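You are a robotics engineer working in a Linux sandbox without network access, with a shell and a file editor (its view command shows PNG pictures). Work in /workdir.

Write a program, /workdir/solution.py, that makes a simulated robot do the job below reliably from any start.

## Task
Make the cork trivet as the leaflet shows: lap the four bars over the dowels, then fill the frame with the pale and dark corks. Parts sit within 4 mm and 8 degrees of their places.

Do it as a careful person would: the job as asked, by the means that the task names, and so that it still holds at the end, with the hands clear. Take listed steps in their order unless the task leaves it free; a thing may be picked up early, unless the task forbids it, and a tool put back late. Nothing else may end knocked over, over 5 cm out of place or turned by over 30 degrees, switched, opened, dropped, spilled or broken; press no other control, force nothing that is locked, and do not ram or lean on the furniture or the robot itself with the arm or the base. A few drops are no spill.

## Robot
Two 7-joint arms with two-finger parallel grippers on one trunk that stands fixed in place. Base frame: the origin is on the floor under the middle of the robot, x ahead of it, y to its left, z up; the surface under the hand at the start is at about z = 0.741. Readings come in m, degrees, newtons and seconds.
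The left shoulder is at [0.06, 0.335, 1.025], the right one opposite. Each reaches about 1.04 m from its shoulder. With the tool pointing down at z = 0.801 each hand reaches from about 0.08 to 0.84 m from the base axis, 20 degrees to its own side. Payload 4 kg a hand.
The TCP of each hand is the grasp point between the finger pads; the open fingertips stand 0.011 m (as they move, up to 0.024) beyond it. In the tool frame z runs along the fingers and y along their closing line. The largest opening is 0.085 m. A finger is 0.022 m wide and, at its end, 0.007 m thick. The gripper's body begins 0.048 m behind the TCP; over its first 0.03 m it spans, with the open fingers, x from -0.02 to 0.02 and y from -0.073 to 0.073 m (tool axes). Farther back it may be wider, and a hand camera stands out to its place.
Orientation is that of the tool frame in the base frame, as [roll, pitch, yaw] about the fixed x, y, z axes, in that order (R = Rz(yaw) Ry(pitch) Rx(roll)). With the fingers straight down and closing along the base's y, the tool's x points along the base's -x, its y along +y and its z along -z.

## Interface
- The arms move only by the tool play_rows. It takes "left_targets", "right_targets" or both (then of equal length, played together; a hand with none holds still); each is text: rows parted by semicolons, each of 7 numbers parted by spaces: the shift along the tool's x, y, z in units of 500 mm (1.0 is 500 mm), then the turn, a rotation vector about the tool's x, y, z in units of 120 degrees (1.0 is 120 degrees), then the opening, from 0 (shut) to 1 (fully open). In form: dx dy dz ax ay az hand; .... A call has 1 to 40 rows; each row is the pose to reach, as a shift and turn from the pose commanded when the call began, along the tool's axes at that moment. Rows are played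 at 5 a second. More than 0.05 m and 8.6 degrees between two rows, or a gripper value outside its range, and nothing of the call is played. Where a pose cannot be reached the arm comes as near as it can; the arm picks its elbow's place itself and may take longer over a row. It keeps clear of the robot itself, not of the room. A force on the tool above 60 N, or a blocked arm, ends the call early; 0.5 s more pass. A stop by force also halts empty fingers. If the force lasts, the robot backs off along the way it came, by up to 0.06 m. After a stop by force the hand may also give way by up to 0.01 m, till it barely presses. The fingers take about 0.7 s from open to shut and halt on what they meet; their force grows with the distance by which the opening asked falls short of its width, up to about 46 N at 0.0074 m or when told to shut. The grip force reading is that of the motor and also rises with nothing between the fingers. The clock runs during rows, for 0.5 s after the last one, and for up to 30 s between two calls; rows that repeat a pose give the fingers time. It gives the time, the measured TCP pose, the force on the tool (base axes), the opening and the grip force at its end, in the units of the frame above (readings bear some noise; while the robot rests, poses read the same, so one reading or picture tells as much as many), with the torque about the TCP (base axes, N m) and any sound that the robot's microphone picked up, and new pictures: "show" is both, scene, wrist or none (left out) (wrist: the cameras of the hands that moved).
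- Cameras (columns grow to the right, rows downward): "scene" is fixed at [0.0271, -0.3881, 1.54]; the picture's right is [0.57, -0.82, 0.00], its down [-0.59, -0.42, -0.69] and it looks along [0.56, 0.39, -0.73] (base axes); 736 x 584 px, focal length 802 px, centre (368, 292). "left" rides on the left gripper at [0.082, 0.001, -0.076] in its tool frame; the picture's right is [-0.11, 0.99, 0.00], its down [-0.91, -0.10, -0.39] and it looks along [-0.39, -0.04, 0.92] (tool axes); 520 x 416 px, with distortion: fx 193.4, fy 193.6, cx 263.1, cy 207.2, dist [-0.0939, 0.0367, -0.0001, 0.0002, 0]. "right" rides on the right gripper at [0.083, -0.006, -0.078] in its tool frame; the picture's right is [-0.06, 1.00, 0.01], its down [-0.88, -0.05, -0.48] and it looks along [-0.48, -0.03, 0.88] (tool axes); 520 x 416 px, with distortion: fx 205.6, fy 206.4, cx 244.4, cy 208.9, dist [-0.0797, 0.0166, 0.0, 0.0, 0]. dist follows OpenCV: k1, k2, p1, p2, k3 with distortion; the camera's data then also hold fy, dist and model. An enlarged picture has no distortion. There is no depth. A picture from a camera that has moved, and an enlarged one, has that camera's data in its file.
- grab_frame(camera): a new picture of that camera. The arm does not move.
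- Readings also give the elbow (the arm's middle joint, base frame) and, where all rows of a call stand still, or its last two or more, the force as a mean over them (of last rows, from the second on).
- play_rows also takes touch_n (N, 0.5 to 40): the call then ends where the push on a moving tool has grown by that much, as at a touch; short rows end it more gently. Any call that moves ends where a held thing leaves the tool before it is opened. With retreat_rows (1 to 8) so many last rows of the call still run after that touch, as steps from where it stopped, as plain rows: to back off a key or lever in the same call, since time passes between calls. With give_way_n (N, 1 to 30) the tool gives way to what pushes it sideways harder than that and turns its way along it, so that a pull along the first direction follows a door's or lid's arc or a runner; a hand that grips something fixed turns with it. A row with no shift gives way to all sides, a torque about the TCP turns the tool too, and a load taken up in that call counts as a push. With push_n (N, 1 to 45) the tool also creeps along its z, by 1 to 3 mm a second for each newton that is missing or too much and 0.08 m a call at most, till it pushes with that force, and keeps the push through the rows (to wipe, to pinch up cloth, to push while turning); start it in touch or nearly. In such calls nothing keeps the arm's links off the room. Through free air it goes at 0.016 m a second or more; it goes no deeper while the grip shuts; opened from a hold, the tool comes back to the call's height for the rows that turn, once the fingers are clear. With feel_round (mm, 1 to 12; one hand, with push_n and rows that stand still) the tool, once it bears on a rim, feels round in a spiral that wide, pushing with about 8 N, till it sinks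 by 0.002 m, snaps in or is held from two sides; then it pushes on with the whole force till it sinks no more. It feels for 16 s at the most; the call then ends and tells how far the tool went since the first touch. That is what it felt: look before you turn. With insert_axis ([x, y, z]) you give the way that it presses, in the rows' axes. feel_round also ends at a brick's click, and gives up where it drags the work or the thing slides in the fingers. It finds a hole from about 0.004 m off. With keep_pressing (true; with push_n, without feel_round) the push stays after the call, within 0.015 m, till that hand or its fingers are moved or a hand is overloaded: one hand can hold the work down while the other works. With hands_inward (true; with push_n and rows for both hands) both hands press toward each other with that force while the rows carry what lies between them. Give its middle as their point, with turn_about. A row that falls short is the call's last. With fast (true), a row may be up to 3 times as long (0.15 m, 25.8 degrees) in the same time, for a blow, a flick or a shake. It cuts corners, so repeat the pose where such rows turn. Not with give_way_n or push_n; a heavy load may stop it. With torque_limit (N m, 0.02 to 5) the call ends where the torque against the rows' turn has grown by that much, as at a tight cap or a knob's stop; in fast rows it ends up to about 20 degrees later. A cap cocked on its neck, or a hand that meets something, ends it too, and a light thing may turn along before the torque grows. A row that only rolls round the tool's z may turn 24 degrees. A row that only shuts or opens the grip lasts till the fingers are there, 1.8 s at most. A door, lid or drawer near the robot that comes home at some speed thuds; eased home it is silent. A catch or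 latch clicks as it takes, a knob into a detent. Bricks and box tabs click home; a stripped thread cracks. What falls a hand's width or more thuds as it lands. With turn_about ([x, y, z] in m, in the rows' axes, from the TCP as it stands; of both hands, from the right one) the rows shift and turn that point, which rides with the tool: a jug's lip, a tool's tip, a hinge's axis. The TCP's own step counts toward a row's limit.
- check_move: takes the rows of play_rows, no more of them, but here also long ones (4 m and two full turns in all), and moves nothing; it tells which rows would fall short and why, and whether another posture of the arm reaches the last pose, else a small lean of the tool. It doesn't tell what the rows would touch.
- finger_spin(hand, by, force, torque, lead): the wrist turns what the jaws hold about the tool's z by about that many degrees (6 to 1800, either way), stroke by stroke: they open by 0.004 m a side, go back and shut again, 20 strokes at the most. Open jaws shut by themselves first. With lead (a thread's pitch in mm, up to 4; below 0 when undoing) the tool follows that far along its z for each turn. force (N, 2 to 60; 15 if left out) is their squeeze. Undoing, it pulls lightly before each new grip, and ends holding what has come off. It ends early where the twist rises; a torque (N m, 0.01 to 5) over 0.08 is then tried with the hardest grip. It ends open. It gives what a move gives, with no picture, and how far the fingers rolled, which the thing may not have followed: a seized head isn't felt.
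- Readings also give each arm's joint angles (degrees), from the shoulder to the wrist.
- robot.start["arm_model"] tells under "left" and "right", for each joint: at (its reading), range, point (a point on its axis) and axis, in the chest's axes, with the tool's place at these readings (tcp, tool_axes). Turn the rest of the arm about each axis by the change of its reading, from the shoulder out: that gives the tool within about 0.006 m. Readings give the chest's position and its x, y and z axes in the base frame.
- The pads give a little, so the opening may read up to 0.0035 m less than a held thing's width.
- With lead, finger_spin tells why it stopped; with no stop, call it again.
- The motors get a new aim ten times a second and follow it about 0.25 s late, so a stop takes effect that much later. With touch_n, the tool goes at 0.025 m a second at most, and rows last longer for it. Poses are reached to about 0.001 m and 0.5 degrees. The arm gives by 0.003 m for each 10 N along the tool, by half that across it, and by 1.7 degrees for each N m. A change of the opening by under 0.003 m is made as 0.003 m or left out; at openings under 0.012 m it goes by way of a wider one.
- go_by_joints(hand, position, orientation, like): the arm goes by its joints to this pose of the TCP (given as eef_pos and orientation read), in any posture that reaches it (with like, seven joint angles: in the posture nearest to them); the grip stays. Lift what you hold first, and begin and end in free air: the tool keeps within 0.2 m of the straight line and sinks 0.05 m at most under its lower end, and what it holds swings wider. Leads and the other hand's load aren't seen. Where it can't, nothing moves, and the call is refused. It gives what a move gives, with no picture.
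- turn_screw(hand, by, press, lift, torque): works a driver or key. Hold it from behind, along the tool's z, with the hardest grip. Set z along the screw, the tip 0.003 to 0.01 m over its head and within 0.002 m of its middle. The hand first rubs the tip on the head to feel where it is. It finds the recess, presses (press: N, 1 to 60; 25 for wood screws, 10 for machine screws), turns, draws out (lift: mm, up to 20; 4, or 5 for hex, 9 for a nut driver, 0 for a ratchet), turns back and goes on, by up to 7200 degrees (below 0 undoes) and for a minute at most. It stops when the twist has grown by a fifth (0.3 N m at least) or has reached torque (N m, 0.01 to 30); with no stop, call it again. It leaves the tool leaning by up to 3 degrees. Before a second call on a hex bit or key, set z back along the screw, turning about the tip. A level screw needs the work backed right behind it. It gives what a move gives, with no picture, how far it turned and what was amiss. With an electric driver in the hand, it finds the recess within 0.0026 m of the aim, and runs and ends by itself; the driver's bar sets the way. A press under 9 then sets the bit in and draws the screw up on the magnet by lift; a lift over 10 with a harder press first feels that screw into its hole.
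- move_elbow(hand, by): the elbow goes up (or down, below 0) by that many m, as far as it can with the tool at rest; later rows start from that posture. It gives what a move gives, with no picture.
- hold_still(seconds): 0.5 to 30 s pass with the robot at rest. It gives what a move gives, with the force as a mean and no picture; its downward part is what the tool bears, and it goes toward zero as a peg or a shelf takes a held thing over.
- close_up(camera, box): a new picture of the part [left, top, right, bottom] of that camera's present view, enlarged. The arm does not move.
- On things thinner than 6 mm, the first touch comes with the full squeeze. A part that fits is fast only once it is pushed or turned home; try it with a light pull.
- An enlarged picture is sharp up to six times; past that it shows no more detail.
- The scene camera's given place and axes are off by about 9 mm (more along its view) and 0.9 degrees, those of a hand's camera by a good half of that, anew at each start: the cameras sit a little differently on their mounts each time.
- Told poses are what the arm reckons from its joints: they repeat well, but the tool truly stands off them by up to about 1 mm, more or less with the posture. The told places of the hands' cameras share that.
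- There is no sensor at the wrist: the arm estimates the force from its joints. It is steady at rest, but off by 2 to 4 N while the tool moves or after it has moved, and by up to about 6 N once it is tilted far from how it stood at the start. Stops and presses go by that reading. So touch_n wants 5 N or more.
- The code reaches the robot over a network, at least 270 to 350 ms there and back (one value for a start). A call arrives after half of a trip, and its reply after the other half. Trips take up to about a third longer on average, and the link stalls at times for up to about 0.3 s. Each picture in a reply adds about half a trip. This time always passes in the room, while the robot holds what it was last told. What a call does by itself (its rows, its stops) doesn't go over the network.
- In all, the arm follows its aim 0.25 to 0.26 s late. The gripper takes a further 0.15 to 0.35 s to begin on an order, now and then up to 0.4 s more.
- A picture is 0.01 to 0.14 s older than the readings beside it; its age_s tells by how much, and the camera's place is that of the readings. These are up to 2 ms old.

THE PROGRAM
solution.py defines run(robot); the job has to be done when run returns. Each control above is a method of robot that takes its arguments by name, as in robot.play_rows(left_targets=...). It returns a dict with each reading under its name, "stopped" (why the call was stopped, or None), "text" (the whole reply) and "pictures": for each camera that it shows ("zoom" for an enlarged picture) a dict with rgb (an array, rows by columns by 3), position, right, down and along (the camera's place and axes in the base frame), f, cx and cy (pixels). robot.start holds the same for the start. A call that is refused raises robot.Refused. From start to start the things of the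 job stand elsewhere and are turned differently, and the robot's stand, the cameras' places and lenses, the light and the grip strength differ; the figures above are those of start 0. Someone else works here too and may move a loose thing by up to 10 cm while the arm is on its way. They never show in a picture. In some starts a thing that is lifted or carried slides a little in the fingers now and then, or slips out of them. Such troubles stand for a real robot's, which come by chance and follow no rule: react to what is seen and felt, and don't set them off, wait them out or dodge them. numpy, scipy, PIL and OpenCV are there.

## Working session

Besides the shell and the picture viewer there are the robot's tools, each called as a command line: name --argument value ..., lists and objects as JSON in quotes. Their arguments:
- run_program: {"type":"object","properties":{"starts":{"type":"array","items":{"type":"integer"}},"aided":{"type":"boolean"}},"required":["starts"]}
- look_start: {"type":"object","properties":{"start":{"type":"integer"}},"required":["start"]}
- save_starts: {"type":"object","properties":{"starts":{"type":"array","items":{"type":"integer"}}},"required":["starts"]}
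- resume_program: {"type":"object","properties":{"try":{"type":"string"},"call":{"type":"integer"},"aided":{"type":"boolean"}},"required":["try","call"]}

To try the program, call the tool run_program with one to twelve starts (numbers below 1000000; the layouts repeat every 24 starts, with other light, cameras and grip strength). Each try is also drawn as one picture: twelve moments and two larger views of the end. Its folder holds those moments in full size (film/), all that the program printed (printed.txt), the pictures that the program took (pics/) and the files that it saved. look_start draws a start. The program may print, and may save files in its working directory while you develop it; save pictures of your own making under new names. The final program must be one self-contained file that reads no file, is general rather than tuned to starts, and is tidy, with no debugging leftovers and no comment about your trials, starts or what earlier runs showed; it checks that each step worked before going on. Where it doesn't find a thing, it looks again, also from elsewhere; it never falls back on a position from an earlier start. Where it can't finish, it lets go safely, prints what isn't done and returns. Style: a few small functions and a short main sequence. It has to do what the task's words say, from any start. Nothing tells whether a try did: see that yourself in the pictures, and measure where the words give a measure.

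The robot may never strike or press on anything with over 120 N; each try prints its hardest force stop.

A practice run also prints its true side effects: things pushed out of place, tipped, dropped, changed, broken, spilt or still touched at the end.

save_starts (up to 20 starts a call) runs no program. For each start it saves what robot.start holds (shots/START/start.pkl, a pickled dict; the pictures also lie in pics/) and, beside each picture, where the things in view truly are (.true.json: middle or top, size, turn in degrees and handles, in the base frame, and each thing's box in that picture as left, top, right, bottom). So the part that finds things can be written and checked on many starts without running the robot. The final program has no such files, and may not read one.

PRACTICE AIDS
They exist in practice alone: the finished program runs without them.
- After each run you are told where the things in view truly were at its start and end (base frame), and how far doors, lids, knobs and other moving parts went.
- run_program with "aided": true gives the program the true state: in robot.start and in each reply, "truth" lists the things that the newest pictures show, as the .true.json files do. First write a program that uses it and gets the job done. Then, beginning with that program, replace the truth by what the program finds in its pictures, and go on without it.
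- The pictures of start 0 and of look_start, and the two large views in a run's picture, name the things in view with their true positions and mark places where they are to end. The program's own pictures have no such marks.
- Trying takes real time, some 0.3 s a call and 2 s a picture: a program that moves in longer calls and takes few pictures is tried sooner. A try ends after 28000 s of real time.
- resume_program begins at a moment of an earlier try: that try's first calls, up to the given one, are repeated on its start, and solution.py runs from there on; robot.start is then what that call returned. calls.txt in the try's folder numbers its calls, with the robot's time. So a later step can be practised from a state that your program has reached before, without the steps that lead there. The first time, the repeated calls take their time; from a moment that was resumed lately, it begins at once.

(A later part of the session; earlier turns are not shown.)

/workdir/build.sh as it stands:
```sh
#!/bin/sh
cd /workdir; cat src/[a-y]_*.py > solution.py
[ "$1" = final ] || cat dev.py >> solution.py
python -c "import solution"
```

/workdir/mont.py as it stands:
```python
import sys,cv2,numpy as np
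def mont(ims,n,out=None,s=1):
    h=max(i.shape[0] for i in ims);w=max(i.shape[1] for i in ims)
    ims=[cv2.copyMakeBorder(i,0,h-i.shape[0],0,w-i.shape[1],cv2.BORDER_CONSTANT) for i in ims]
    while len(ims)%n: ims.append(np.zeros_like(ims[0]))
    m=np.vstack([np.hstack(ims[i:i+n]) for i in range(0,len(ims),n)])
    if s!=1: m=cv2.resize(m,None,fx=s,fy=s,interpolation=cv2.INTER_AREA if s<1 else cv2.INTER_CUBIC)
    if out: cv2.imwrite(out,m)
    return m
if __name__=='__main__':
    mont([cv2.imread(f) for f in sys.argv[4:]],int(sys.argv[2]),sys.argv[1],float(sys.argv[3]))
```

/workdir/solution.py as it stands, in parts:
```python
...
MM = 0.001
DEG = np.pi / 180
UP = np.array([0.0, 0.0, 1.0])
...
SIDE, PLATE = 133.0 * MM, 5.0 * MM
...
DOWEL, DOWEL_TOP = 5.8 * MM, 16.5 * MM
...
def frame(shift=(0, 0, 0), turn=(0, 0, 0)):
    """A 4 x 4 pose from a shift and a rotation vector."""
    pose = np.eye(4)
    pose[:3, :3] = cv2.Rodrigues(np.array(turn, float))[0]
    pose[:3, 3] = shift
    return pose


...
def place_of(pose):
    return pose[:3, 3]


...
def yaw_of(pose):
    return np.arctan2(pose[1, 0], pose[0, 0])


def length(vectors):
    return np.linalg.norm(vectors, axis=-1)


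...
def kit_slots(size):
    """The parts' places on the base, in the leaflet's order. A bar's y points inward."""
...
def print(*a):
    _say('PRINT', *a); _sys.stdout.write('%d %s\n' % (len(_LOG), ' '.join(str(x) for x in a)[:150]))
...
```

```bash
cd /workdir && export OMP_NUM_THREADS=1; cat lib.py | head -50; cat t_cal.py | head -30; grep -H calibrate runs/02[1-8]*/dbg.txt | awk '$NF<0.78' | sed 's/  */ /g'
```

```text
import glob,pickle,time
exec(''.join(open(f).read() for f in sorted(glob.glob('/workdir/src/[a-y]_*.py'))))
from mont import mont
np.set_printoptions(suppress=True,precision=2,linewidth=170)
def draw(view,items,k=2,others=Shape()):
    im=cv2.resize(np.clip(view.image,0,255).astype('u1')[...,::-1],None,fx=k,fy=k,interpolation=cv2.INTER_CUBIC)
    for i,(shape,pose) in enumerate(items):
        p,_=shape.edges(apply(inverse(pose),view.eye));p=apply(pose,p);p=p[view.shows(p,others)]
        for u in view.project(p): cv2.circle(im,tuple((((u+.5)*k-.5)*16).astype(int)),int(8*k+6),[(255,0,0),(0,255,0),(255,0,255),(0,0,0)][i%4],-1,cv2.LINE_AA,4)
    return im
def tool_of(e):
    T=np.eye(4);T[:3,:3]=e['R'];T[:3,3]=e['p'];return T
def view_of(e,m=np.eye(4)): return View(e['pic'],m,gripper_shape(e['w']).at(tool_of(e)))
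def truth_base(S):
    return [t for e in S for t in (e['truth'] or []) if t['name']=='trivet base'][0]
def load(run):
    d=sorted(glob.glob(f'/workdir/runs/{run}*'))[-1] if not run.startswith('/') else run
    start,log=pickle.load(open(d+'/rec.pkl','rb'));return d,start,log
def picture(d,log,n):
    k=sum(m=='close_up' for m,_,_ in log[:n])-1;f=sorted(glob.glob(d+'/pics/*_zoom.png'),key=lambda f:int(f.split('/')[-1].split('_')[0]))[k]
    return dict(log[n-1][2]['pictures']['zoom'],rgb=cv2.imread(f)[...,::-1].copy())
class Done(BaseException): pass
class Replay:
    Refused=KeyError
    def __init__(s,run,until=10**9): s.d,s.start,s.log=load(run);s.n=0;s.until=until
    def __getattr__(s,name):
        def call(**k):
            if s.n>=min(len(s.log),s.until) or s.log[s.n][0]!=name: raise Done(s.n)
            s.n+=1;c=dict(s.log[s.n-1][2])
            if c['pictures']: c['pictures']={'zoom':picture(s.d,s.log,s.n)}
            return c
        return call
def truth_at(log,n):
    for _,_,c in log[n-1::-1]:
        if c.get('truth'): return c['truth']
def views_of(run,ns,mount=None):
    d,start,log=load(run);out=[]
    for n in ns:
        h=log[n-1][1]['camera'];r=[c for m,_,c in log[:n] if m=='play_rows'][-1]
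        T=frame(r[h+'_eef_pos'],Rotation.from_euler('xyz',r[h+'_orientation'],degrees=True).as_rotvec())
        out.append(View(picture(d,log,n),np.eye(4) if mount is None else mount,gripper_shape(r[h+'_width']).at(T)))
    return out
from lib import *
import lib,re,sys,os
def calibrate2(views, poses, play=0.5, md=4, ad=0.5):
    shape, guess = kit_shapes(1.0)["base"], poses[0]
    doubt = np.r_[[md * MM] * 3, [ad * DEG] * 3, [30 * MM] * 3, 5 * DEG, 0.08, [play * MM] * 3 * len(views)]
    def unpack(x):
        mount = frame(x[:3], x[3:6])
        cameras = [frame(shift) @ view.told @ mount for view, shift in zip(views, x[11:].reshape(-1, 3))]
        return mount, guess @ frame(x[6:9], UP * x[9]), np.diag([1 + x[10]] * 3 + [1]), cameras
    def misses(x):
        _, base, scale, cameras = unpack(x)
        return np.concatenate([e.misses(base @ scale, camera) for e, camera in zip(edges, cameras)])
    x = np.zeros(len(doubt))
    for tolerance in (200, 20, 4, 2, 1.5, 1.5):
        edges = [Edges(view, shape, pose, 0.7 * MM) for view, pose in zip(views, poses)]
        x = solve(misses, np.concatenate([e.strength for e in edges]), x, doubt, tolerance)
        mount, base, scale, cameras = unpack(x)
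        if tolerance < 10:
            poses = [view.pose @ inverse(camera) @ base @ scale for view, camera in zip(views, cameras)]
    return mount, base, scale[0, 0], min(share(e.hits(base @ scale, camera)) for e, camera in zip(edges, cameras))
C=pickle.load(open('tmp/cal.pkl','rb')) if os.path.exists('tmp/cal.pkl') else {}
R={}
for d in sorted(glob.glob('/workdir/runs/01[467]*')):
    _,start,log=load(d);ends=[int(x) for x in re.findall(r'(\d+) calibrate',open(d+'/dbg.txt').read())]
    if len(ends)!=2: continue
    B=[t for t in start['truth'] if t['name']=='trivet base'][0];g=frame((*B['centre'][:2],.75),UP*((B['yaw']+45)%90-45)*DEG)
    for e in ends:
        V=views_of(d,[n for n in range(1,e+1) if log[n-1][0]=='close_up'][-6:])
        if (d,e) not in C: C[d,e]=[sight_base(v,g,0.04,(-3,-1.5,0,1.5,3),1.2*MM) for v in V]
        for name,f in (('old',calibrate),('new',calibrate2),('new.3',lambda v,p:calibrate2(v,p,.3,5,.6))):
runs/026_start144/dbg.txt: 30 calibrate <measure_base> mount [-0.8 2. -5.4 -0.4 0.4 0.9] base [613.7 -58.6 751.4 0. 0. -11.1] L 141.8 sup 0.75
runs/028_start168/dbg.txt: 29 calibrate <measure_base> mount [-1. 5.1 -7.9 0.1 -0.4 -0.1] base [613.6 -59.9 752.8 0. 0. -10.5] L 142.0 sup 0.72
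```

```bash
cd /workdir; ./build.sh final && python - <<'E'
import ast,re,collections
s=open('solution.py').read();t=ast.parse(s)
words=collections.Counter(re.findall(r'[A-Za-z_]\w*',s))
names=[n.name for n in ast.walk(t) if isinstance(n,(ast.FunctionDef,ast.ClassDef))]+[n.id for n in ast.walk(t) if isinstance(n,ast.Name) and isinstance(n.ctx,ast.Store)]+[n.attr for n in ast.walk(t) if isinstance(n,ast.Attribute) and isinstance(n.ctx,ast.Store)]
print('once:',sorted({n for n in names if words[n]<2}))
for f in ast.walk(t):
    if isinstance(f,ast.FunctionDef):
        st={n.id for n in ast.walk(f) if isinstance(n,ast.Name) and isinstance(n.ctx,ast.Store)}|{a.arg for a in f.args.args}
        ld={n.id for n in ast.walk(f) if isinstance(n,ast.Name) and isinstance(n.ctx,ast.Load)}
        if st-ld-{'_','self'}: print(f.name,st-ld)
print(sorted(((f.end_lineno-f.lineno+1,f.name) for f in ast.walk(t) if isinstance(f,ast.FunctionDef)),reverse=True)[:6], len(s.splitlines()), max(map(len,s.splitlines())))
E
python - <<'E'
import cv2,glob,numpy as np
ims=[]
for s in (168,169,170,172,175,177):
    im=cv2.imread(sorted(glob.glob(f'/workdir/runs/028_start{s}/film/11_*'))[0]);ims.append(cv2.resize(im[40:480,0:500],None,fx=1.0,fy=1.0))
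cv2.imwrite('/workdir/tmp/m2.png',np.vstack([np.hstack(ims[:3]),np.hstack(ims[3:])]))
E
```

```text
once: ['__add__']
set_aside {'kit'}
draw_free {'kit'}
[(21, 'calibrate'), (21, '__init__'), (20, 'insert'), (20, 'choose'), (18, 'pin'), (17, 'review')] 1159 119
```

View /workdir/tmp/m2.png

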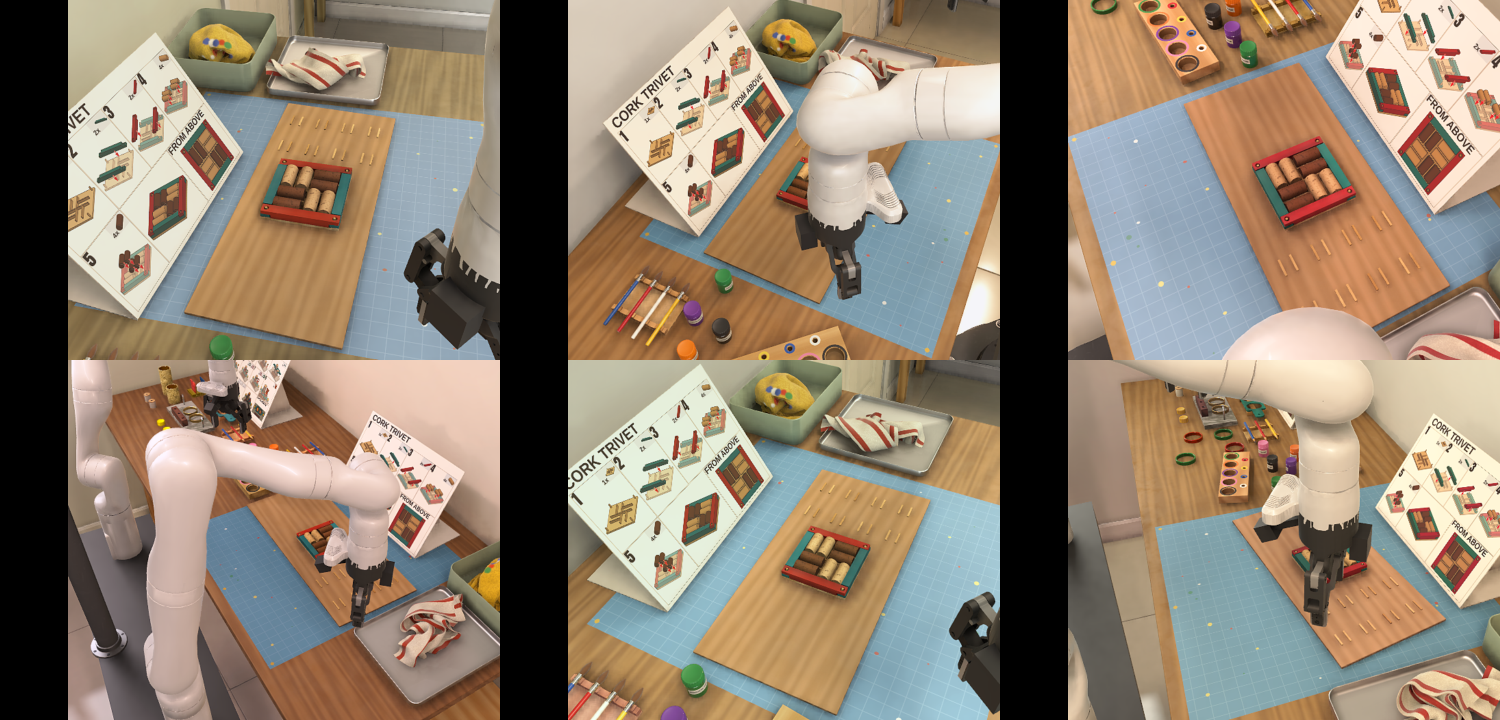

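```bash
cd /workdir && ./build.sh final && tail -n 12 solution.py && grep -c "pickle\|open(" solution.py; md5sum solution.py; cp solution.py old/final_v6.py
```

```text
            attempted(lambda: review(kit, look_over(nearest, kit.base, attempt)))
        attempt = 0 if len(kit.vacant()) < fewest else attempt + 1
        fewest = min(fewest, len(kit.vacant()))
    return [kit.slots[index].kind for index in kit.vacant()]


def run(robot):
    hands = [Hand(robot, "left"), Hand(robot, "right")]
    kit = attempted(set_up, hands) or attempted(set_up, hands)
    missing = assemble(kit, hands) if kit else BARS + CORKS
    take_turn(None, hands)
    print(f"Not done: these parts are not in place: {', '.join(missing)}." if missing else "The trivet is complete.")
0
75666f0b0036eb6296dc0c7afc04ad25  solution.py
```

run_program --starts '[12,13,14,15,16,17,18,19,20,21,22,23]' --aided false

```text
start 12: the program ran to its end; ended at 825 s after 358 calls; force stops 0; side effects: none; picture: runs/029_start12/film.png
truly, at the start (base frame, m): trivet base middle [0.592, 0.043, 0.752], turned -90.0 degrees; teal frame bar middle [0.495, 0.243, 0.749], turned 83.0 degrees; teal frame bar middle [0.61, 0.23, 0.749], turned -84.0 degrees; red frame bar middle [0.558, 0.246, 0.749], turned -77.0 degrees; red frame bar middle [0.676, 0.245, 0.749], turned 83.0 degrees; pale cork middle [0.5, -0.084, 0.752], turned -90.0 degrees; pale cork middle [0.559, -0.17, 0.752], turned -90.0 degrees; dark cork middle [0.68, -0.085, 0.752], turned -90.0 degrees; dark cork middle [0.619, -0.171, 0.752], turned -90.0 degrees; pale cork middle [0.62, -0.085, 0.752], turned -90.0 degrees; pale cork middle [0.679, -0.171, 0.752], turned -90.0 degrees; dark cork middle [0.56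, -0.084, 0.752], turned -90.0 degrees; dark cork middle [0.499, -0.17, 0.752], turned -90.0 degrees; towel middle [0.676, -0.37, 0.76], its own corners [[0.557, -0.375, 0.74], [0.651, -0.416, 0.74], [0.801, -0.325, 0.738], [0.726, -0.409, 0.766]], 18% lying open; steel tray middle [0.648, -0.392, 0.746], turned -89.0 degrees; project board middle [0.592, 0.043, 0.74], turned -90.0 degrees
truly, at the end (base frame, m): trivet base middle [0.592, 0.042, 0.752], turned -90.0 degrees; teal frame bar middle [0.648, 0.042, 0.755], turned 90.0 degrees; teal frame bar middle [0.536, 0.041, 0.755], turned -89.0 degrees; red frame bar middle [0.592, 0.098, 0.755], turned -180.0 degrees; red frame bar middle [0.592, -0.014, 0.755], turned 0.0 degrees; pale cork middle [0.579, 0.066, 0.757], turned -90.0 degrees; pale cork middle [0.604, 0.018, 0.757], turned -90.0 degrees; dark cork middle [0.617, 0.079, 0.758], turned -178.0 degrees; dark cork middle [0.567, 0.029, 0.758], turned -180.0 degrees; pale cork middle [0.554, 0.066, 0.757], turned -89.0 degrees; pale cork middle [0.63, 0.018, 0.757], turned -90.0 degrees; dark cork middle [0.568, 0.004, 0.757], turned -180.0 degrees; dark cork middle [0.617, 0.055, 0.758], turned -180.0 degrees; paint caddy middle [0.511, 0.46, 0.748], turned -54.0 degrees; black poster colour jar middle [0.63, 0.479, 0.757], turned -96.0 degrees; green poster colour jar middle [0.67, 0.384, 0.757], turned -108.0 degrees
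the pale part is not where I saw it
The trivet is complete.

start 13: the program ran to its end; ended at 946 s after 367 calls; force stops 0; side effects: none; picture: runs/029_start13/film.png
truly, at the start (base frame, m): trivet base middle [0.707, 0.035, 0.75], turned -99.0 degrees; teal frame bar middle [0.646, 0.213, 0.746], turned -99.0 degrees; teal frame bar middle [0.76, 0.196, 0.746], turned -99.0 degrees; red frame bar middle [0.703, 0.205, 0.746], turned -99.0 degrees; red frame bar middle [0.828, 0.174, 0.746], turned 84.0 degrees; pale cork middle [0.604, -0.07, 0.75], turned -99.0 degrees; pale cork middle [0.649, -0.159, 0.75], turned 81.0 degrees; dark cork middle [0.775, -0.095, 0.75], turned 81.0 degrees; dark cork middle [0.706, -0.167, 0.75], turned 81.0 degrees; pale cork middle [0.718, -0.087, 0.75], turned -99.0 degrees; pale cork middle [0.592, -0.15, 0.75], turned 81.0 degrees; dark cork middle [0.661, -0.078, 0.75], turned -99.0 degrees; dark cork middle [0.763, -0.176, 0.75], turned 81.0 degrees
truly, at the end (base frame, m): trivet base middle [0.707, 0.035, 0.75], turned -99.0 degrees; teal frame bar middle [0.767, 0.027, 0.753], turned -99.0 degrees; teal frame bar middle [0.647, 0.044, 0.753], turned -99.0 degrees; red frame bar middle [0.716, 0.096, 0.753], turned 171.0 degrees; red frame bar middle [0.698, -0.025, 0.753], turned -9.0 degrees; pale cork middle [0.698, 0.063, 0.756], turned -99.0 degrees; pale cork middle [0.744, 0.003, 0.756], turned 81.0 degrees; dark cork middle [0.678, 0.027, 0.756], turned -9.0 degrees; dark cork middle [0.739, 0.072, 0.756], turned -9.0 degrees; pale cork middle [0.671, 0.068, 0.756], turned -99.0 degrees; pale cork middle [0.717, 0.007, 0.756], turned 81.0 degrees; dark cork middle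 [0.736, 0.045, 0.756], turned 171.0 degrees; dark cork middle [0.674, 0.0, 0.756], turned -9.0 degrees; steel tray middle [0.676, -0.41, 0.742], turned -100.0 degrees; towel middle [0.708, -0.391, 0.757], its own corners [[0.58, -0.378, 0.737], [0.683, -0.426, 0.737], [0.831, -0.358, 0.755], [0.767, -0.426, 0.767]], 20% lying open; paint caddy middle [0.705, 0.456, 0.745], turned -85.0 degrees
The trivet is complete.

start 14: the program ran to its end; ended at 852 s after 352 calls; force stops 0; side effects: none; picture: runs/029_start14/film.png
truly, at the start (base frame, m): trivet base middle [0.662, 0.107, 0.764], turned -82.0 degrees; teal frame bar middle [0.554, 0.26, 0.761], turned -82.0 degrees; teal frame bar middle [0.683, 0.269, 0.761], turned 105.0 degrees; red frame bar middle [0.61, 0.268, 0.761], turned -82.0 degrees; red frame bar middle [0.723, 0.295, 0.761], turned -84.0 degrees; pale cork middle [0.595, -0.023, 0.764], turned -82.0 degrees; pale cork middle [0.763, 0.002, 0.764], turned -82.0 degrees; dark cork middle [0.662, -0.095, 0.764], turned -82.0 degrees; dark cork middle [0.775, -0.078, 0.764], turned -82.0 degrees; pale cork middle [0.707, -0.006, 0.764], turned 98.0 degrees; pale cork middle [0.719, -0.086, 0.764], turned -82.0 degrees; dark cork middle [0.651, -0.015, 0.764], turned -82.0 degrees; dark cork middle [0.606, -0.103, 0.764], turned -82.0 degrees; towel middle [0.733, -0.287, 0.773], its own corners [[0.606, -0.314, 0.751], [0.718, -0.337, 0.751], [0.853, -0.246, 0.747], [0.783, -0.311, 0.777]], 20% lying open
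truly, at the end (base frame, m): trivet base middle [0.663, 0.106, 0.764], turned -82.0 degrees; teal frame bar middle [0.726, 0.114, 0.767], turned -82.0 degrees; teal frame bar middle [0.601, 0.096, 0.767], turned 98.0 degrees; red frame bar middle [0.655, 0.168, 0.767], turned -172.0 degrees; red frame bar middle [0.672, 0.044, 0.767], turned -172.0 degrees; pale cork middle [0.682, 0.081, 0.77], turned -82.0 degrees; pale cork middle [0.645, 0.132, 0.77], turned -82.0 degrees; dark cork middle [0.642, 0.062, 0.77], turned -172.0 degrees; dark cork middle [0.638, 0.089, 0.77], turned -172.0 degrees; pale cork middle [0.619, 0.127, 0.77], turned 98.0 degrees; pale cork middle [0.708, 0.084, 0.77], turned -82.0 degrees; dark cork middle [0.688, 0.124, 0.77], turned 8.0 degrees; dark cork middle [0.684, 0.151, 0.77], turned 8.0 degrees; paint caddy middle [0.445, 0.508, 0.76], turned -71.0 degrees; green poster colour jar middle [0.632, 0.431, 0.771], turned -74.0 degrees; black poster colour jar middle [0.587, 0.569, 0.771], turned -92.0 degrees
The trivet is complete.

start 15: the program ran to its end; ended at 842 s after 347 calls; force stops 0; side effects: none; picture: runs/029_start15/film.png
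truly, at the start (base frame, m): trivet base middle [0.647, -0.032, 0.762], turned -94.0 degrees; teal frame bar middle [0.575, 0.151, 0.759], turned -94.0 degrees; teal frame bar middle [0.692, 0.142, 0.759], turned -71.0 degrees; red frame bar middle [0.631, 0.148, 0.759], turned -94.0 degrees; red frame bar middle [0.737, 0.124, 0.759], turned 95.0 degrees; pale cork middle [0.556, -0.154, 0.762], turned 85.0 degrees; pale cork middle [0.661, -0.248, 0.762], turned -94.0 degrees; dark cork middle [0.72, -0.191, 0.762], turned 83.0 degrees; dark cork middle [0.606, -0.244, 0.762], turned -94.0 degrees; pale cork middle [0.667, -0.161, 0.762], turned -94.0 degrees; pale cork middle [0.718, -0.251, 0.762], turned 88.0 degrees; dark cork middle [0.611, -0.158, 0.762], turned -94.0 degrees; dark cork middle [0.55, -0.241, 0.762], turned -94.0 degrees; towel middle [0.62, -0.442, 0.773], its own corners [[0.499, -0.433, 0.751], [0.592, -0.487, 0.751], [0.747, -0.4, 0.75], [0.67, -0.482, 0.788]], 18% lying open; project board middle [0.647, -0.032, 0.75], turned -94.0 degrees; steel tray middle [0.595, -0.46, 0.756], turned -97.0 degrees
truly, at the end (base frame, m): trivet base middle [0.648, -0.033, 0.762], turned -93.0 degrees; teal frame bar middle [0.593, -0.03, 0.765], turned -92.0 degrees; teal frame bar middle [0.702, -0.034, 0.765], turned -93.0 degrees; red frame bar middle [0.65, 0.022, 0.765], turned 177.0 degrees; red frame bar middle [0.645, -0.087, 0.765], turned -3.0 degrees; pale cork middle [0.659, -0.057, 0.767], turned 88.0 degrees; pale cork middle [0.636, -0.008, 0.768], turned -93.0 degrees; dark cork middle [0.673, -0.022, 0.767], turned -3.0 degrees; dark cork middle [0.674, 0.003, 0.768], turned 177.0 degrees; pale cork middle [0.683, -0.058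, 0.768], turned -93.0 degrees; pale cork middle [0.613, -0.007, 0.767], turned 87.0 degrees; dark cork middle [0.623, -0.044, 0.768], turned 177.0 degrees; dark cork middle [0.623, -0.068, 0.767], turned 177.0 degrees; paint caddy middle [0.575, 0.419, 0.76], turned -80.0 degrees; towel middle [0.62, -0.442, 0.773], its own corners [[0.499, -0.433, 0.751], [0.592, -0.487, 0.751], [0.747, -0.4, 0.75], [0.67, -0.482, 0.788]], 18% lying open; steel tray middle [0.595, -0.46, 0.756], turned -97.0 degrees
The trivet is complete.

start 16: the program ran to its end; ended at 793 s after 347 calls; force stops 0; side effects: none; picture: runs/029_start16/film.png
truly, at the start (base frame, m): trivet base middle [0.621, 0.062, 0.759], turned -90.0 degrees; teal frame bar middle [0.531, 0.231, 0.756], turned -90.0 degrees; teal frame bar middle [0.65, 0.232, 0.756], turned -90.0 degrees; red frame bar middle [0.59, 0.231, 0.756], turned -90.0 degrees; red frame bar middle [0.702, 0.243, 0.756], turned -66.0 degrees; pale cork middle [0.532, -0.059, 0.759], turned -90.0 degrees; pale cork middle [0.592, -0.141, 0.759], turned -90.0 degrees; dark cork middle [0.711, -0.037, 0.759], turned 89.0 degrees; dark cork middle [0.632, -0.134, 0.759], turned 89.0 degrees; pale cork middle [0.65, -0.059, 0.759], turned -90.0 degrees; pale cork middle [0.71, -0.141, 0.759], turned -90.0 degrees; dark cork middle [0.591, -0.059, 0.759], turned -90.0 degrees; dark cork middle [0.532, -0.142, 0.759], turned -90.0 degrees; green poster colour jar middle [0.636, 0.396, 0.765], turned -61.0 degrees; project board middle [0.621, 0.062, 0.747], turned -90.0 degrees; paint caddy middle [0.519, 0.495, 0.755], turned -76.0 degrees
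truly, at the end (base frame, m): trivet base middle [0.623, 0.061, 0.759], turned -89.0 degrees; teal frame bar middle [0.677, 0.061, 0.762], turned -89.0 degrees; teal frame bar middle [0.568, 0.06, 0.762], turned -89.0 degrees; red frame bar middle [0.622, 0.115, 0.762], turned -179.0 degrees; red frame bar middle [0.624, 0.007, 0.762], turned -179.0 degrees; pale cork middle [0.611, 0.084, 0.764], turned -89.0 degrees; pale cork middle [0.635, 0.037, 0.764], turned -89.0 degrees; dark cork middle [0.599, 0.048, 0.764], turned 1.0 degrees; dark cork middle [0.645, 0.097, 0.764], turned 1.0 degrees; pale cork middle [0.585, 0.083, 0.764], turned -89.0 degrees; pale cork middle [0.66, 0.037, 0.764], turned -89.0 degrees; dark cork middle [0.647, 0.073, 0.764], turned -179.0 degrees; dark cork middle [0.599, 0.024, 0.764], turned -179.0 degrees; paint caddy middle [0.519, 0.495, 0.755], turned -76.0 degrees; green poster colour jar middle [0.636, 0.396, 0.765], turned -61.0 degrees; black poster colour jar middle [0.609, 0.547, 0.765], turned -65.0 degrees
The trivet is complete.

start 17: the program ran to its end; ended at 853 s after 348 calls; force stops 0; side effects: none; picture: runs/029_start17/film.png
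truly, at the start (base frame, m): trivet base middle [0.658, -0.025, 0.751], turned -93.0 degrees; teal frame bar middle [0.576, 0.16, 0.748], turned -93.0 degrees; teal frame bar middle [0.677, 0.157, 0.748], turned 69.0 degrees; red frame bar middle [0.635, 0.164, 0.748], turned 75.0 degrees; red frame bar middle [0.759, 0.164, 0.748], turned 99.0 degrees; pale cork middle [0.559, -0.149, 0.751], turned -93.0 degrees; pale cork middle [0.557, -0.237, 0.751], turned 87.0 degrees; dark cork middle [0.744, -0.158, 0.751], turned 87.0 degrees; dark cork middle [0.678, -0.243, 0.751], turned -93.0 degrees; pale cork middle [0.683, -0.155, 0.751], turned 87.0 degrees; pale cork middle [0.739, -0.246, 0.751], turned -93.0 degrees; dark cork middle [0.621, -0.152, 0.751], turned -93.0 degrees; dark cork middle [0.618, -0.24, 0.751], turned 87.0 degrees; green poster colour jar middle [0.681, 0.309, 0.757], turned -118.0 degrees; project board middle [0.658, -0.025, 0.738], turned -93.0 degrees; paint caddy middle [0.527, 0.419, 0.746], turned -146.0 degrees
truly, at the end (base frame, m): trivet base middle [0.659, -0.026, 0.751], turned -92.0 degrees; teal frame bar middle [0.597, -0.024, 0.754], turned -92.0 degrees; teal frame bar middle [0.722, -0.029, 0.754], turned 88.0 degrees; red frame bar middle [0.662, 0.037, 0.754], turned -2.0 degrees; red frame bar middle [0.657, -0.089, 0.754], turned 178.0 degrees; pale cork middle [0.618, 0.003, 0.757], turned -92.0 degrees; pale cork middle [0.671, -0.054, 0.757], turned 88.0 degrees; dark cork middle [0.687, -0.014, 0.757], turned -2.0 degrees; dark cork middle [0.63, -0.067, 0.757], turned 178.0 degrees; pale cork middle [0.699, -0.055, 0.757], turned 88.0 degrees; pale cork middle [0.647, 0.001, 0.757], turned -92.0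 degrees; dark cork middle [0.631, -0.039, 0.757], turned 178.0 degrees; dark cork middle [0.688, 0.015, 0.757], turned -3.0 degrees; paint caddy middle [0.527, 0.419, 0.746], turned -146.0 degrees; towel middle [0.649, -0.446, 0.759], its own corners [[0.522, -0.445, 0.738], [0.626, -0.483, 0.738], [0.773, -0.425, 0.735], [0.714, -0.466, 0.78]], 18% lying open; steel tray middle [0.618, -0.466, 0.744], turned -94.0 degrees
The trivet is complete.

start 18: the program ran to its end; ended at 834 s after 364 calls; force stops 0; side effects: none; picture: runs/029_start18/film.png
truly, at the start (base frame, m): trivet base middle [0.627, 0.075, 0.766], turned -88.0 degrees; teal frame bar middle [0.544, 0.271, 0.763], turned 96.0 degrees; teal frame bar middle [0.637, 0.277, 0.763], turned 102.0 degrees; red frame bar middle [0.592, 0.29, 0.763], turned 91.0 degrees; red frame bar middle [0.699, 0.28, 0.763], turned -69.0 degrees; pale cork middle [0.604, -0.062, 0.766], turned -88.0 degrees; pale cork middle [0.607, -0.165, 0.766], turned 90.0 degrees; dark cork middle [0.719, -0.036, 0.766], turned 87.0 degrees; dark cork middle [0.664, -0.152, 0.766], turned -88.0 degrees; pale cork middle [0.661, -0.06, 0.766], turned 92.0 degrees; pale cork middle [0.549, -0.156, 0.766], turned 91.0 degrees; dark cork middle [0.545, -0.064, 0.766], turned -89.0 degrees; dark cork middle [0.723, -0.149, 0.766], turned -88.0 degrees; towel middle [0.682, -0.339, 0.774], its own corners [[0.566, -0.347, 0.754], [0.661, -0.383, 0.754], [0.804, -0.273, 0.758], [0.75, -0.352, 0.78]], 20% lying open; steel tray middle [0.653, -0.365, 0.76], turned -88.0 degrees; project board middle [0.627, 0.075, 0.754], turned -88.0 degrees
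truly, at the end (base frame, m): trivet base middle [0.628, 0.073, 0.766], turned -88.0 degrees; teal frame bar middle [0.571, 0.071, 0.769], turned 92.0 degrees; teal frame bar middle [0.685, 0.075, 0.769], turned 92.0 degrees; red frame bar middle [0.625, 0.131, 0.769], turned 2.0 degrees; red frame bar middle [0.63, 0.016, 0.769], turned -178.0 degrees; pale cork middle [0.642, 0.049, 0.772], turned -88.0 degrees; pale cork middle [0.614, 0.098, 0.772], turned 92.0 degrees; dark cork middle [0.603, 0.06, 0.772], turned 2.0 degrees; dark cork middle [0.604, 0.034, 0.772], turned -178.0 degrees; pale cork middle [0.667, 0.05, 0.772], turned 92.0 degrees; pale cork middle [0.59, 0.097, 0.772], turned 92.0 degrees; dark cork middle [0.652, 0.112, 0.772], turned -178.0 degrees; dark cork middle [0.651, 0.086, 0.772], turned -178.0 degrees; paint caddy middle [0.515, 0.519, 0.763], turned -85.0 degrees; green poster colour jar middle [0.658, 0.425, 0.773], turned -60.0 degrees; black poster colour jar middle [0.615, 0.534, 0.773], turned -91.0 degrees
the pale part is not where I saw it
The trivet is complete.

start 19: the program ran to its end; ended at 815 s after 347 calls; force stops 0; side effects: none; picture: runs/029_start19/film.png
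truly, at the start (base frame, m): trivet base middle [0.615, 0.008, 0.763], turned -96.0 degrees; teal frame bar middle [0.532, 0.2, 0.76], turned -107.0 degrees; teal frame bar middle [0.665, 0.178, 0.76], turned -96.0 degrees; red frame bar middle [0.602, 0.185, 0.76], turned -96.0 degrees; red frame bar middle [0.737, 0.165, 0.76], turned -109.0 degrees; pale cork middle [0.504, -0.106, 0.763], turned -96.0 degrees; pale cork middle [0.559, -0.197, 0.763], turned -96.0 degrees; dark cork middle [0.695, -0.127, 0.763], turned -96.0 degrees; dark cork middle [0.623, -0.204, 0.763], turned -96.0 degrees; pale cork middle [0.632, -0.12, 0.763], turned -96.0 degrees; pale cork middle [0.686, -0.211, 0.763], turned -96.0 degrees; dark cork middle [0.568, -0.113, 0.763], turned -96.0 degrees; dark cork middle [0.495, -0.19, 0.763], turned -96.0 degrees; project board middle [0.615, 0.008, 0.75], turned -96.0 degrees; green poster colour jar middle [0.667, 0.334, 0.77], turned -116.0 degrees
truly, at the end (base frame, m): trivet base middle [0.615, 0.007, 0.763], turned -96.0 degrees; teal frame bar middle [0.675, 0.0, 0.766], turned -96.0 degrees; teal frame bar middle [0.556, 0.013, 0.766], turned -96.0 degrees; red frame bar middle [0.622, 0.066, 0.766], turned 174.0 degrees; red frame bar middle [0.609, -0.053, 0.766], turned 174.0 degrees; pale cork middle [0.578, 0.037, 0.769], turned -96.0 degrees; pale cork middle [0.606, 0.035, 0.769], turned -96.0 degrees; dark cork middle [0.585, -0.029, 0.769], turned 174.0 degrees; dark cork middle [0.646, 0.042, 0.769], turned 174.0 degrees; pale cork middle [0.653, -0.024, 0.769], turned -96.0 degrees; pale cork middle [0.626, -0.021, 0.769], turned -96.0 degrees; dark cork middle [0.589, -0.003, 0.769], turned 174.0 degrees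; dark cork middle [0.643, 0.016, 0.769], turned 174.0 degrees; paint caddy middle [0.504, 0.465, 0.759], turned -110.0 degrees; purple poster colour jar middle [0.659, 0.402, 0.77], turned -98.0 degrees; black poster colour jar middle [0.648, 0.474, 0.77], turned -94.0 degrees
The trivet is complete.

start 20: the program ran to its end; ended at 845 s after 368 calls; force stops 0; side effects: none; picture: runs/029_start20/film.png
truly, at the start (base frame, m): trivet base middle [0.608, 0.07, 0.756], turned -94.0 degrees; teal frame bar middle [0.535, 0.254, 0.753], turned -94.0 degrees; teal frame bar middle [0.649, 0.246, 0.753], turned -94.0 degrees; red frame bar middle [0.592, 0.25, 0.753], turned -94.0 degrees; red frame bar middle [0.72, 0.229, 0.753], turned -90.0 degrees; pale cork middle [0.515, -0.051, 0.756], turned -94.0 degrees; pale cork middle [0.622, -0.145, 0.756], turned -94.0 degrees; dark cork middle [0.685, -0.062, 0.756], turned 86.0 degrees; dark cork middle [0.566, -0.141, 0.756], turned -94.0 degrees; pale cork middle [0.509, -0.137, 0.756], turned 86.0 degrees; pale cork middle [0.679, -0.149, 0.756], turned 86.0 degrees; dark cork middle [0.571, -0.055, 0.756], turned 86.0 degrees; dark cork middle [0.628, -0.058, 0.756], turned 86.0 degrees; green poster colour jar middle [0.594, 0.459, 0.762], turned -86.0 degrees; purple poster colour jar middle [0.653, 0.455, 0.762], turned -57.0 degrees; project board middle [0.608, 0.07, 0.744], turned -94.0 degrees
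truly, at the end (base frame, m): trivet base middle [0.61, 0.068, 0.756], turned -94.0 degrees; teal frame bar middle [0.671, 0.064, 0.76], turned -94.0 degrees; teal frame bar middle [0.549, 0.072, 0.76], turned -94.0 degrees; red frame bar middle [0.614, 0.13, 0.76], turned 176.0 degrees; red frame bar middle [0.606, 0.007, 0.76], turned 176.0 degrees; pale cork middle [0.572, 0.098, 0.763], turned -94.0 degrees; pale cork middle [0.623, 0.041, 0.763], turned -94.0 degrees; dark cork middle [0.639, 0.079, 0.762], turned -4.0 degrees; dark cork middle [0.58, 0.031, 0.763], turned 176.0 degrees; pale cork middle [0.599, 0.096, 0.762], turned 86.0 degrees; pale cork middle [0.649, 0.04, 0.763], turned 86.0 degrees; dark cork middle [0.583, 0.056, 0.762], turned -4.0 degrees; dark cork middle [0.641, 0.107, 0.762], turned -4.0 degrees; green poster colour jar middle [0.594, 0.459, 0.762], turned -86.0 degrees; paint caddy middle [0.503, 0.533, 0.752], turned -92.0 degrees; black poster colour jar middle [0.602, 0.52, 0.762], turned -66.0 degrees
the left arm stopped in row 5 (left hand): the held thing left the tool; the commanded pose is now the measured one
The trivet is complete.

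start 21: the program ran to its end; ended at 923 s after 377 calls; force stops 0; side effects: none; picture: runs/029_start21/film.png
truly, at the start (base frame, m): trivet base middle [0.679, 0.037, 0.765], turned -72.0 degrees; teal frame bar middle [0.544, 0.167, 0.762], turned -72.0 degrees; teal frame bar middle [0.657, 0.203, 0.762], turned -72.0 degrees; red frame bar middle [0.6, 0.185, 0.762], turned -72.0 degrees; red frame bar middle [0.701, 0.241, 0.762], turned -91.0 degrees; pale cork middle [0.629, -0.102, 0.765], turned -72.0 degrees; pale cork middle [0.71, -0.161, 0.765], turned -72.0 degrees; dark cork middle [0.798, -0.048, 0.765], turned -72.0 degrees; dark cork middle [0.767, -0.142, 0.765], turned 107.0 degrees; pale cork middle [0.742, -0.066, 0.765], turned -72.0 degrees; pale cork middle [0.823, -0.125, 0.765], turned -72.0 degrees; dark cork middle [0.685, -0.084, 0.765], turned -72.0 degrees; dark cork middle [0.654, -0.178, 0.765], turned 106.0 degrees; paint caddy middle [0.488, 0.425, 0.762], turned -61.0 degrees; project board middle [0.679, 0.037, 0.753], turned -72.0 degrees; green poster colour jar middle [0.663, 0.36, 0.773], turned -69.0 degrees
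truly, at the end (base frame, m): trivet base middle [0.677, 0.036, 0.765], turned -72.0 degrees; teal frame bar middle [0.73, 0.053, 0.768], turned -72.0 degrees; teal frame bar middle [0.623, 0.019, 0.768], turned -72.0 degrees; red frame bar middle [0.66, 0.09, 0.768], turned -162.0 degrees; red frame bar middle [0.694, -0.017, 0.768], turned -162.0 degrees; pale cork middle [0.695, 0.016, 0.771], turned -72.0 degrees; pale cork middle [0.635, 0.049, 0.771], turned 108.0 degrees; dark cork middle [0.696, 0.056, 0.771], turned 18.0 degrees; dark cork middle [0.657, 0.018, 0.771], turned -162.0 degrees; pale cork middle [0.719, 0.024, 0.771], turned -72.0 degrees; pale cork middle [0.657, 0.056, 0.77], turned 107.0 degrees; dark cork middle [0.689, 0.078, 0.771], turned 18.0 degrees; dark cork middle [0.665, -0.007, 0.77], turned -162.0 degrees; paint caddy middle [0.488, 0.425, 0.762], turned -61.0 degrees; purple poster colour jar middle [0.616, 0.416, 0.773], turned -70.0 degrees; black poster colour jar middle [0.602, 0.475, 0.773], turned -76.0 degrees
the part is not held as it should be
The trivet is complete.

start 22: the program ran to its end; ended at 843 s after 347 calls; force stops 0; side effects: none; picture: runs/029_start22/film.png
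truly, at the start (base frame, m): trivet base middle [0.592, 0.081, 0.764], turned -89.0 degrees; teal frame bar middle [0.499, 0.264, 0.76], turned 64.0 degrees; teal frame bar middle [0.62, 0.266, 0.76], turned -89.0 degrees; red frame bar middle [0.56, 0.265, 0.76], turned -89.0 degrees; red frame bar middle [0.667, 0.27, 0.76], turned 92.0 degrees; pale cork middle [0.504, -0.052, 0.763], turned -89.0 degrees; pale cork middle [0.565, -0.141, 0.763], turned 91.0 degrees; dark cork middle [0.624, -0.05, 0.763], turned 91.0 degrees; dark cork middle [0.685, -0.139, 0.763], turned 91.0 degrees; pale cork middle [0.684, -0.05, 0.763], turned 91.0 degrees; pale cork middle [0.625, -0.128, 0.764], turned 87.0 degrees; dark cork middle [0.564, -0.051, 0.763], turned 91.0 degrees; dark cork middle [0.505, -0.141, 0.763], turned 90.0 degrees; towel middle [0.686, -0.323, 0.769], its own corners [[0.573, -0.33, 0.751], [0.665, -0.371, 0.751], [0.79, -0.264, 0.757], [0.735, -0.359, 0.775]], 18% lying open; steel tray middle [0.663, -0.349, 0.757], turned -86.0 degrees; project board middle [0.592, 0.081, 0.75], turned -89.0 degrees
truly, at the end (base frame, m): trivet base middle [0.593, 0.081, 0.764], turned -89.0 degrees; teal frame bar middle [0.655, 0.082, 0.767], turned 90.0 degrees; teal frame bar middle [0.532, 0.08, 0.767], turned -89.0 degrees; red frame bar middle [0.593, 0.143, 0.767], turned -179.0 degrees; red frame bar middle [0.594, 0.019, 0.767], turned 0.0 degrees; pale cork middle [0.635, 0.054, 0.77], turned -90.0 degrees; pale cork middle [0.58, 0.108, 0.77], turned 90.0 degrees; dark cork middle [0.62, 0.121, 0.77], turned 0.0 degrees; dark cork middle [0.566, 0.066, 0.77], turned 1.0 degrees; pale cork middle [0.553, 0.107, 0.77], turned 91.0 degrees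; pale cork middle [0.608, 0.053, 0.77], turned 91.0 degrees; dark cork middle [0.62, 0.095, 0.77], turned 0.0 degrees; dark cork middle [0.566, 0.04, 0.77], turned 0.0 degrees; paint caddy middle [0.512, 0.551, 0.759], turned -89.0 degrees; green poster colour jar middle [0.643, 0.418, 0.77], turned -77.0 degrees; purple poster colour jar middle [0.652, 0.485, 0.77], turned -79.0 degrees
The trivet is complete.

start 23: the program ran to its end; ended at 811 s after 347 calls; force stops 0; side effects: none; picture: runs/029_start23/film.png
truly, at the start (base frame, m): trivet base middle [0.635, 0.021, 0.76], turned -101.0 degrees; teal frame bar middle [0.564, 0.2, 0.757], turned 78.0 degrees; teal frame bar middle [0.701, 0.194, 0.757], turned 77.0 degrees; red frame bar middle [0.629, 0.213, 0.757], turned -75.0 degrees; red frame bar middle [0.756, 0.161, 0.757], turned -131.0 degrees; pale cork middle [0.525, -0.085, 0.76], turned -101.0 degrees; pale cork middle [0.503, -0.188, 0.76], turned -111.0 degrees; dark cork middle [0.696, -0.119, 0.76], turned 79.0 degrees; dark cork middle [0.623, -0.191, 0.76], turned 79.0 degrees; pale cork middle [0.639, -0.107, 0.76], turned -101.0 degrees; pale cork middle [0.68, -0.202, 0.76], turned 79.0 degrees; dark cork middle [0.582, -0.096, 0.76], turned -101.0 degrees; dark cork middle [0.565, -0.179, 0.76], turned -101.0 degrees; towel middle [0.663, -0.405, 0.769], its own corners [[0.532, -0.402, 0.748], [0.631, -0.455, 0.748], [0.775, -0.361, 0.769], [0.7, -0.439, 0.805]], 20% lying open; steel tray middle [0.635, -0.427, 0.753], turned -93.0 degrees; project board middle [0.635, 0.021, 0.748], turned -101.0 degrees
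truly, at the end (base frame, m): trivet base middle [0.636, 0.021, 0.76], turned -101.0 degrees; teal frame bar middle [0.691, 0.01, 0.763], turned 79.0 degrees; teal frame bar middle [0.582, 0.031, 0.763], turned 79.0 degrees; red frame bar middle [0.647, 0.076, 0.763], turned 169.0 degrees; red frame bar middle [0.626, -0.034, 0.763], turned 169.0 degrees; pale cork middle [0.63, 0.047, 0.765], turned -101.0 degrees; pale cork middle [0.668, -0.011, 0.765], turned -101.0 degrees; dark cork middle [0.664, 0.029, 0.765], turned -11.0 degrees; dark cork middle [0.668, 0.053, 0.765], turned -12.0 degrees; pale cork middle [0.604, 0.053, 0.765], turned -101.0 degrees; pale cork middle [0.643, -0.005, 0.765], turned 79.0 degrees; dark cork middle [0.61, 0.014, 0.765], turned 169.0 degrees; dark cork middle [0.605, -0.012, 0.765], turned 169.0 degrees; paint caddy middle [0.533, 0.45, 0.757], turned -108.0 degrees; towel middle [0.663, -0.405, 0.769], its own corners [[0.532, -0.402, 0.748], [0.631, -0.455, 0.748], [0.775, -0.361, 0.769], [0.7, -0.439, 0.805]], 20% lying open; steel tray middle [0.635, -0.427, 0.753], turned -93.0 degrees
The trivet is complete.
```

```bash
cd /workdir; cat > t_end.py <<'E'
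import numpy as np
# base, teal x2, red x2, then corks in the reported order (pale pale dark dark pale pale dark dark); mm and degrees
D={12:"592 42 752 -90;648 42 755 90;536 41 755 -89;592 98 755 -180;592 -14 755 0;579 66 757 -90;604 18 757 -90;617 79 758 -178;567 29 758 -180;554 66 757 -89;630 18 757 -90;568 4 757 -180;617 55 758 -180",
13:"707 35 750 -99;767 27 753 -99;647 44 753 -99;716 96 753 171;698 -25 753 -9;698 63 756 -99;744 3 756 81;678 27 756 -9;739 72 756 -9;671 68 756 -99;717 7 756 81;736 45 756 171;674 0 756 -9",
14:"663 106 764 -82;726 114 767 -82;601 96 767 98;655 168 767 -172;672 44 767 -172;682 81 770 -82;645 132 770 -82;642 62 770 -172;638 89 770 -172;619 127 770 98;708 84 770 -82;688 124 770 8;684 151 770 8",
15:"648 -33 762 -93;593 -30 765 -92;702 -34 765 -93;650 22 765 177;645 -87 765 -3;659 -57 767 88;636 -8 768 -93;673 -22 767 -3;674 3 768 177;683 -58 768 -93;613 -7 767 87;623 -44 768 177;623 -68 767 177",
16:"623 61 759 -89;677 61 762 -89;568 60 762 -89;622 115 762 -179;624 7 762 -179;611 84 764 -89;635 37 764 -89;599 48 764 1;645 97 764 1;585 83 764 -89;660 37 764 -89;647 73 764 -179;599 24 764 -179",
17:"659 -26 751 -92;597 -24 754 -92;722 -29 754 88;662 37 754 -2;657 -89 754 178;618 3 757 -92;671 -54 757 88;687 -14 757 -2;630 -67 757 178;699 -55 757 88;647 1 757 -92;631 -39 757 178;688 15 757 -3",
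18:"628 73 766 -88;571 71 769 92;685 75 769 92;625 131 769 2;630 16 769 -178;642 49 772 -88;614 98 772 92;603 60 772 2;604 34 772 -178;667 50 772 92;590 97 772 92;652 112 772 -178;651 86 772 -178",
19:"615 7 763 -96;675 0 766 -96;556 13 766 -96;622 66 766 174;609 -53 766 174;578 37 769 -96;606 35 769 -96;585 -29 769 174;646 42 769 174;653 -24 769 -96;626 -21 769 -96;589 -3 769 174;643 16 769 174",
20:"610 68 756 -94;671 64 760 -94;549 72 760 -94;614 130 760 176;606 7 760 176;572 98 763 -94;623 41 763 -94;639 79 762 -4;580 31 763 176;599 96 762 86;649 40 763 86;583 56 762 -4;641 107 762 -4",
21:"677 36 765 -72;730 53 768 -72;623 19 768 -72;660 90 768 -162;694 -17 768 -162;695 16 771 -72;635 49 771 108;696 56 771 18;657 18 771 -162;719 24 771 -72;657 56 770 107;689 78 771 18;665 -7 770 -162",
22:"593 81 764 -89;655 82 767 90;532 80 767 -89;593 143 767 -179;594 19 767 0;635 54 770 -90;580 108 770 90;620 121 770 0;566 66 770 1;553 107 770 91;608 53 770 91;620 95 770 0;566 40 770 0",
23:"636 21 760 -101;691 10 763 79;582 31 763 79;647 76 763 169;626 -34 763 169;630 47 765 -101;668 -11 765 -101;664 29 765 -11;668 53 765 -12;604 53 765 -101;643 -5 765 79;610 14 765 169;605 -12 765 169"}
from solution import *
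K='teal teal red red pale pale dark dark pale pale dark dark'.split()
for s,t in D.items():
    A=np.array([r.split() for r in t.split(';')],float);b=A[0]
    size=(length(A[1,:2]-A[2,:2])+length(A[3,:2]-A[4,:2]))/2/117
    B=frame(b[:3]*MM-UP*(DOWEL_TOP-PLATE)/2*size,UP*(b[3]+90)*DEG);used=set();E=[]
    for k,a in zip(K,A[1:]):
        e=min((length(place_of(B@p.pose)/MM-a[:3]),abs((a[3]-yaw_of(B@p.pose)/DEG+90)%180-90),i) for i,p in enumerate(kit_slots(size)) if p.kind==k);used.add(e[2]);E.append(e[:2])
    print(s,'slots filled',len(used),'worst %.1f mm %.0f deg'%tuple(np.max(E,0)))
E
python t_end.py; ls runs/029_start21; head -c 600 runs/029_start21/calls.txt; echo; for s in 12 13 14 18 20 21; do echo == $s $(ls runs/029_start$s/pics/*.png | wc -l); grep -n -i "stop\|thud\|left the" runs/029_start$s/calls.txt | cut -c1-160 | head -5; done
```

```text
12 slots filled 12 worst 1.3 mm 2 deg
13 slots filled 12 worst 1.7 mm 0 deg
14 slots filled 12 worst 1.5 mm 0 deg
15 slots filled 12 worst 2.1 mm 1 deg
16 slots filled 12 worst 2.1 mm 0 deg
17 slots filled 12 worst 1.7 mm 1 deg
18 slots filled 12 worst 2.2 mm 0 deg
19 slots filled 12 worst 2.0 mm 0 deg
20 slots filled 12 worst 2.4 mm 0 deg
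21 slots filled 12 worst 1.8 mm 1 deg
22 slots filled 12 worst 1.7 mm 1 deg
23 slots filled 12 worst 1.6 mm 1 deg
calls.txt
film
film.png
pics
printed.txt
solution.py
1 2.3 s play_rows
2 4.8 s play_rows
3 8.2 s play_rows
4 8.5 s close_up
5 11.7 s close_up
6 14.1 s play_rows
7 14.5 s close_up
8 16.8 s play_rows
9 17.2 s close_up
10 20.2 s play_rows
11 20.6 s close_up
12 23.6 s play_rows
13 23.9 s close_up
14 26.3 s play_rows
15 26.6 s close_up
16 35.1 s play_rows
17 38.6 s play_rows
18 38.9 s close_up
19 42.3 s close_up
20 44.7 s play_rows
21 45.0 s close_up
22 47.3 s play_rows
23 47.7 s close_up
24 50.6 s play_rows
25 51.0 s close_up
26 54.0 s play_rows
27 54.3 s close_up
28 56.7 s play_rows
29 57.0 s close_up
30 66.1 s play_rows
31 66.4 s close_up
32 68.8 
== 12 133
== 13 133
== 14 129
== 18 136
== 20 136
== 21 136
```

```bash
cd /workdir && python - <<'E'
import re
for s in (16,12,13,14,18,20,21):
    q=''.join(l.split()[-1][0] for l in open(f'runs/029_start{s}/calls.txt') if l[0].isdigit())
    print(s,' '.join(f'{m.start()+1}:{len(m.group())}' for m in re.finditer('[pg]{4,}',q)))
E
```

```text
16 38:5 48:4 65:5 75:4 92:5 102:4 119:5 129:4 147:5 155:5 173:5 181:5 199:5 207:5 225:5 233:5 251:5 259:5 277:5 285:5 303:5 311:5 329:5 337:5
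12 38:5 48:4 65:5 75:4 92:5 102:4 119:5 129:4 147:5 155:5 173:5 181:5 199:5 207:5 225:4 236:5 244:5 262:5 270:5 288:5 296:5 314:5 322:5 340:5 348:5
13 39:5 49:4 67:5 77:4 94:5 104:4 121:11 139:5 149:4 167:5 175:5 193:5 201:5 219:5 227:5 245:5 253:5 271:5 279:5 297:5 305:5 323:5 331:5 349:5 357:5
14 1:4 39:5 49:4 66:5 76:4 93:5 103:4 120:5 130:4 148:5 156:5 174:5 182:5 200:5 208:5 226:5 234:5 253:5 261:5 281:5 289:5 308:5 316:5 334:5 342:5
18 38:5 48:4 65:5 75:4 92:5 102:4 119:5 129:4 147:5 155:5 173:5 181:5 199:4 216:5 224:5 242:5 250:5 268:5 276:5 294:5 302:5 320:5 328:5 346:5 354:5
20 38:5 48:4 65:8 86:5 96:4 113:5 123:4 140:5 150:4 168:5 176:5 194:5 202:5 220:5 228:5 246:5 254:5 272:5 280:5 298:5 306:5 324:5 332:5 350:5 358:5
21 38:5 48:4 65:5 75:4 92:5 102:4 119:7 139:5 149:4 167:5 175:5 193:5 201:5 220:6 229:5 248:6 257:5 276:5 284:5 304:5 312:5 332:5 340:5 359:5 367:5
```

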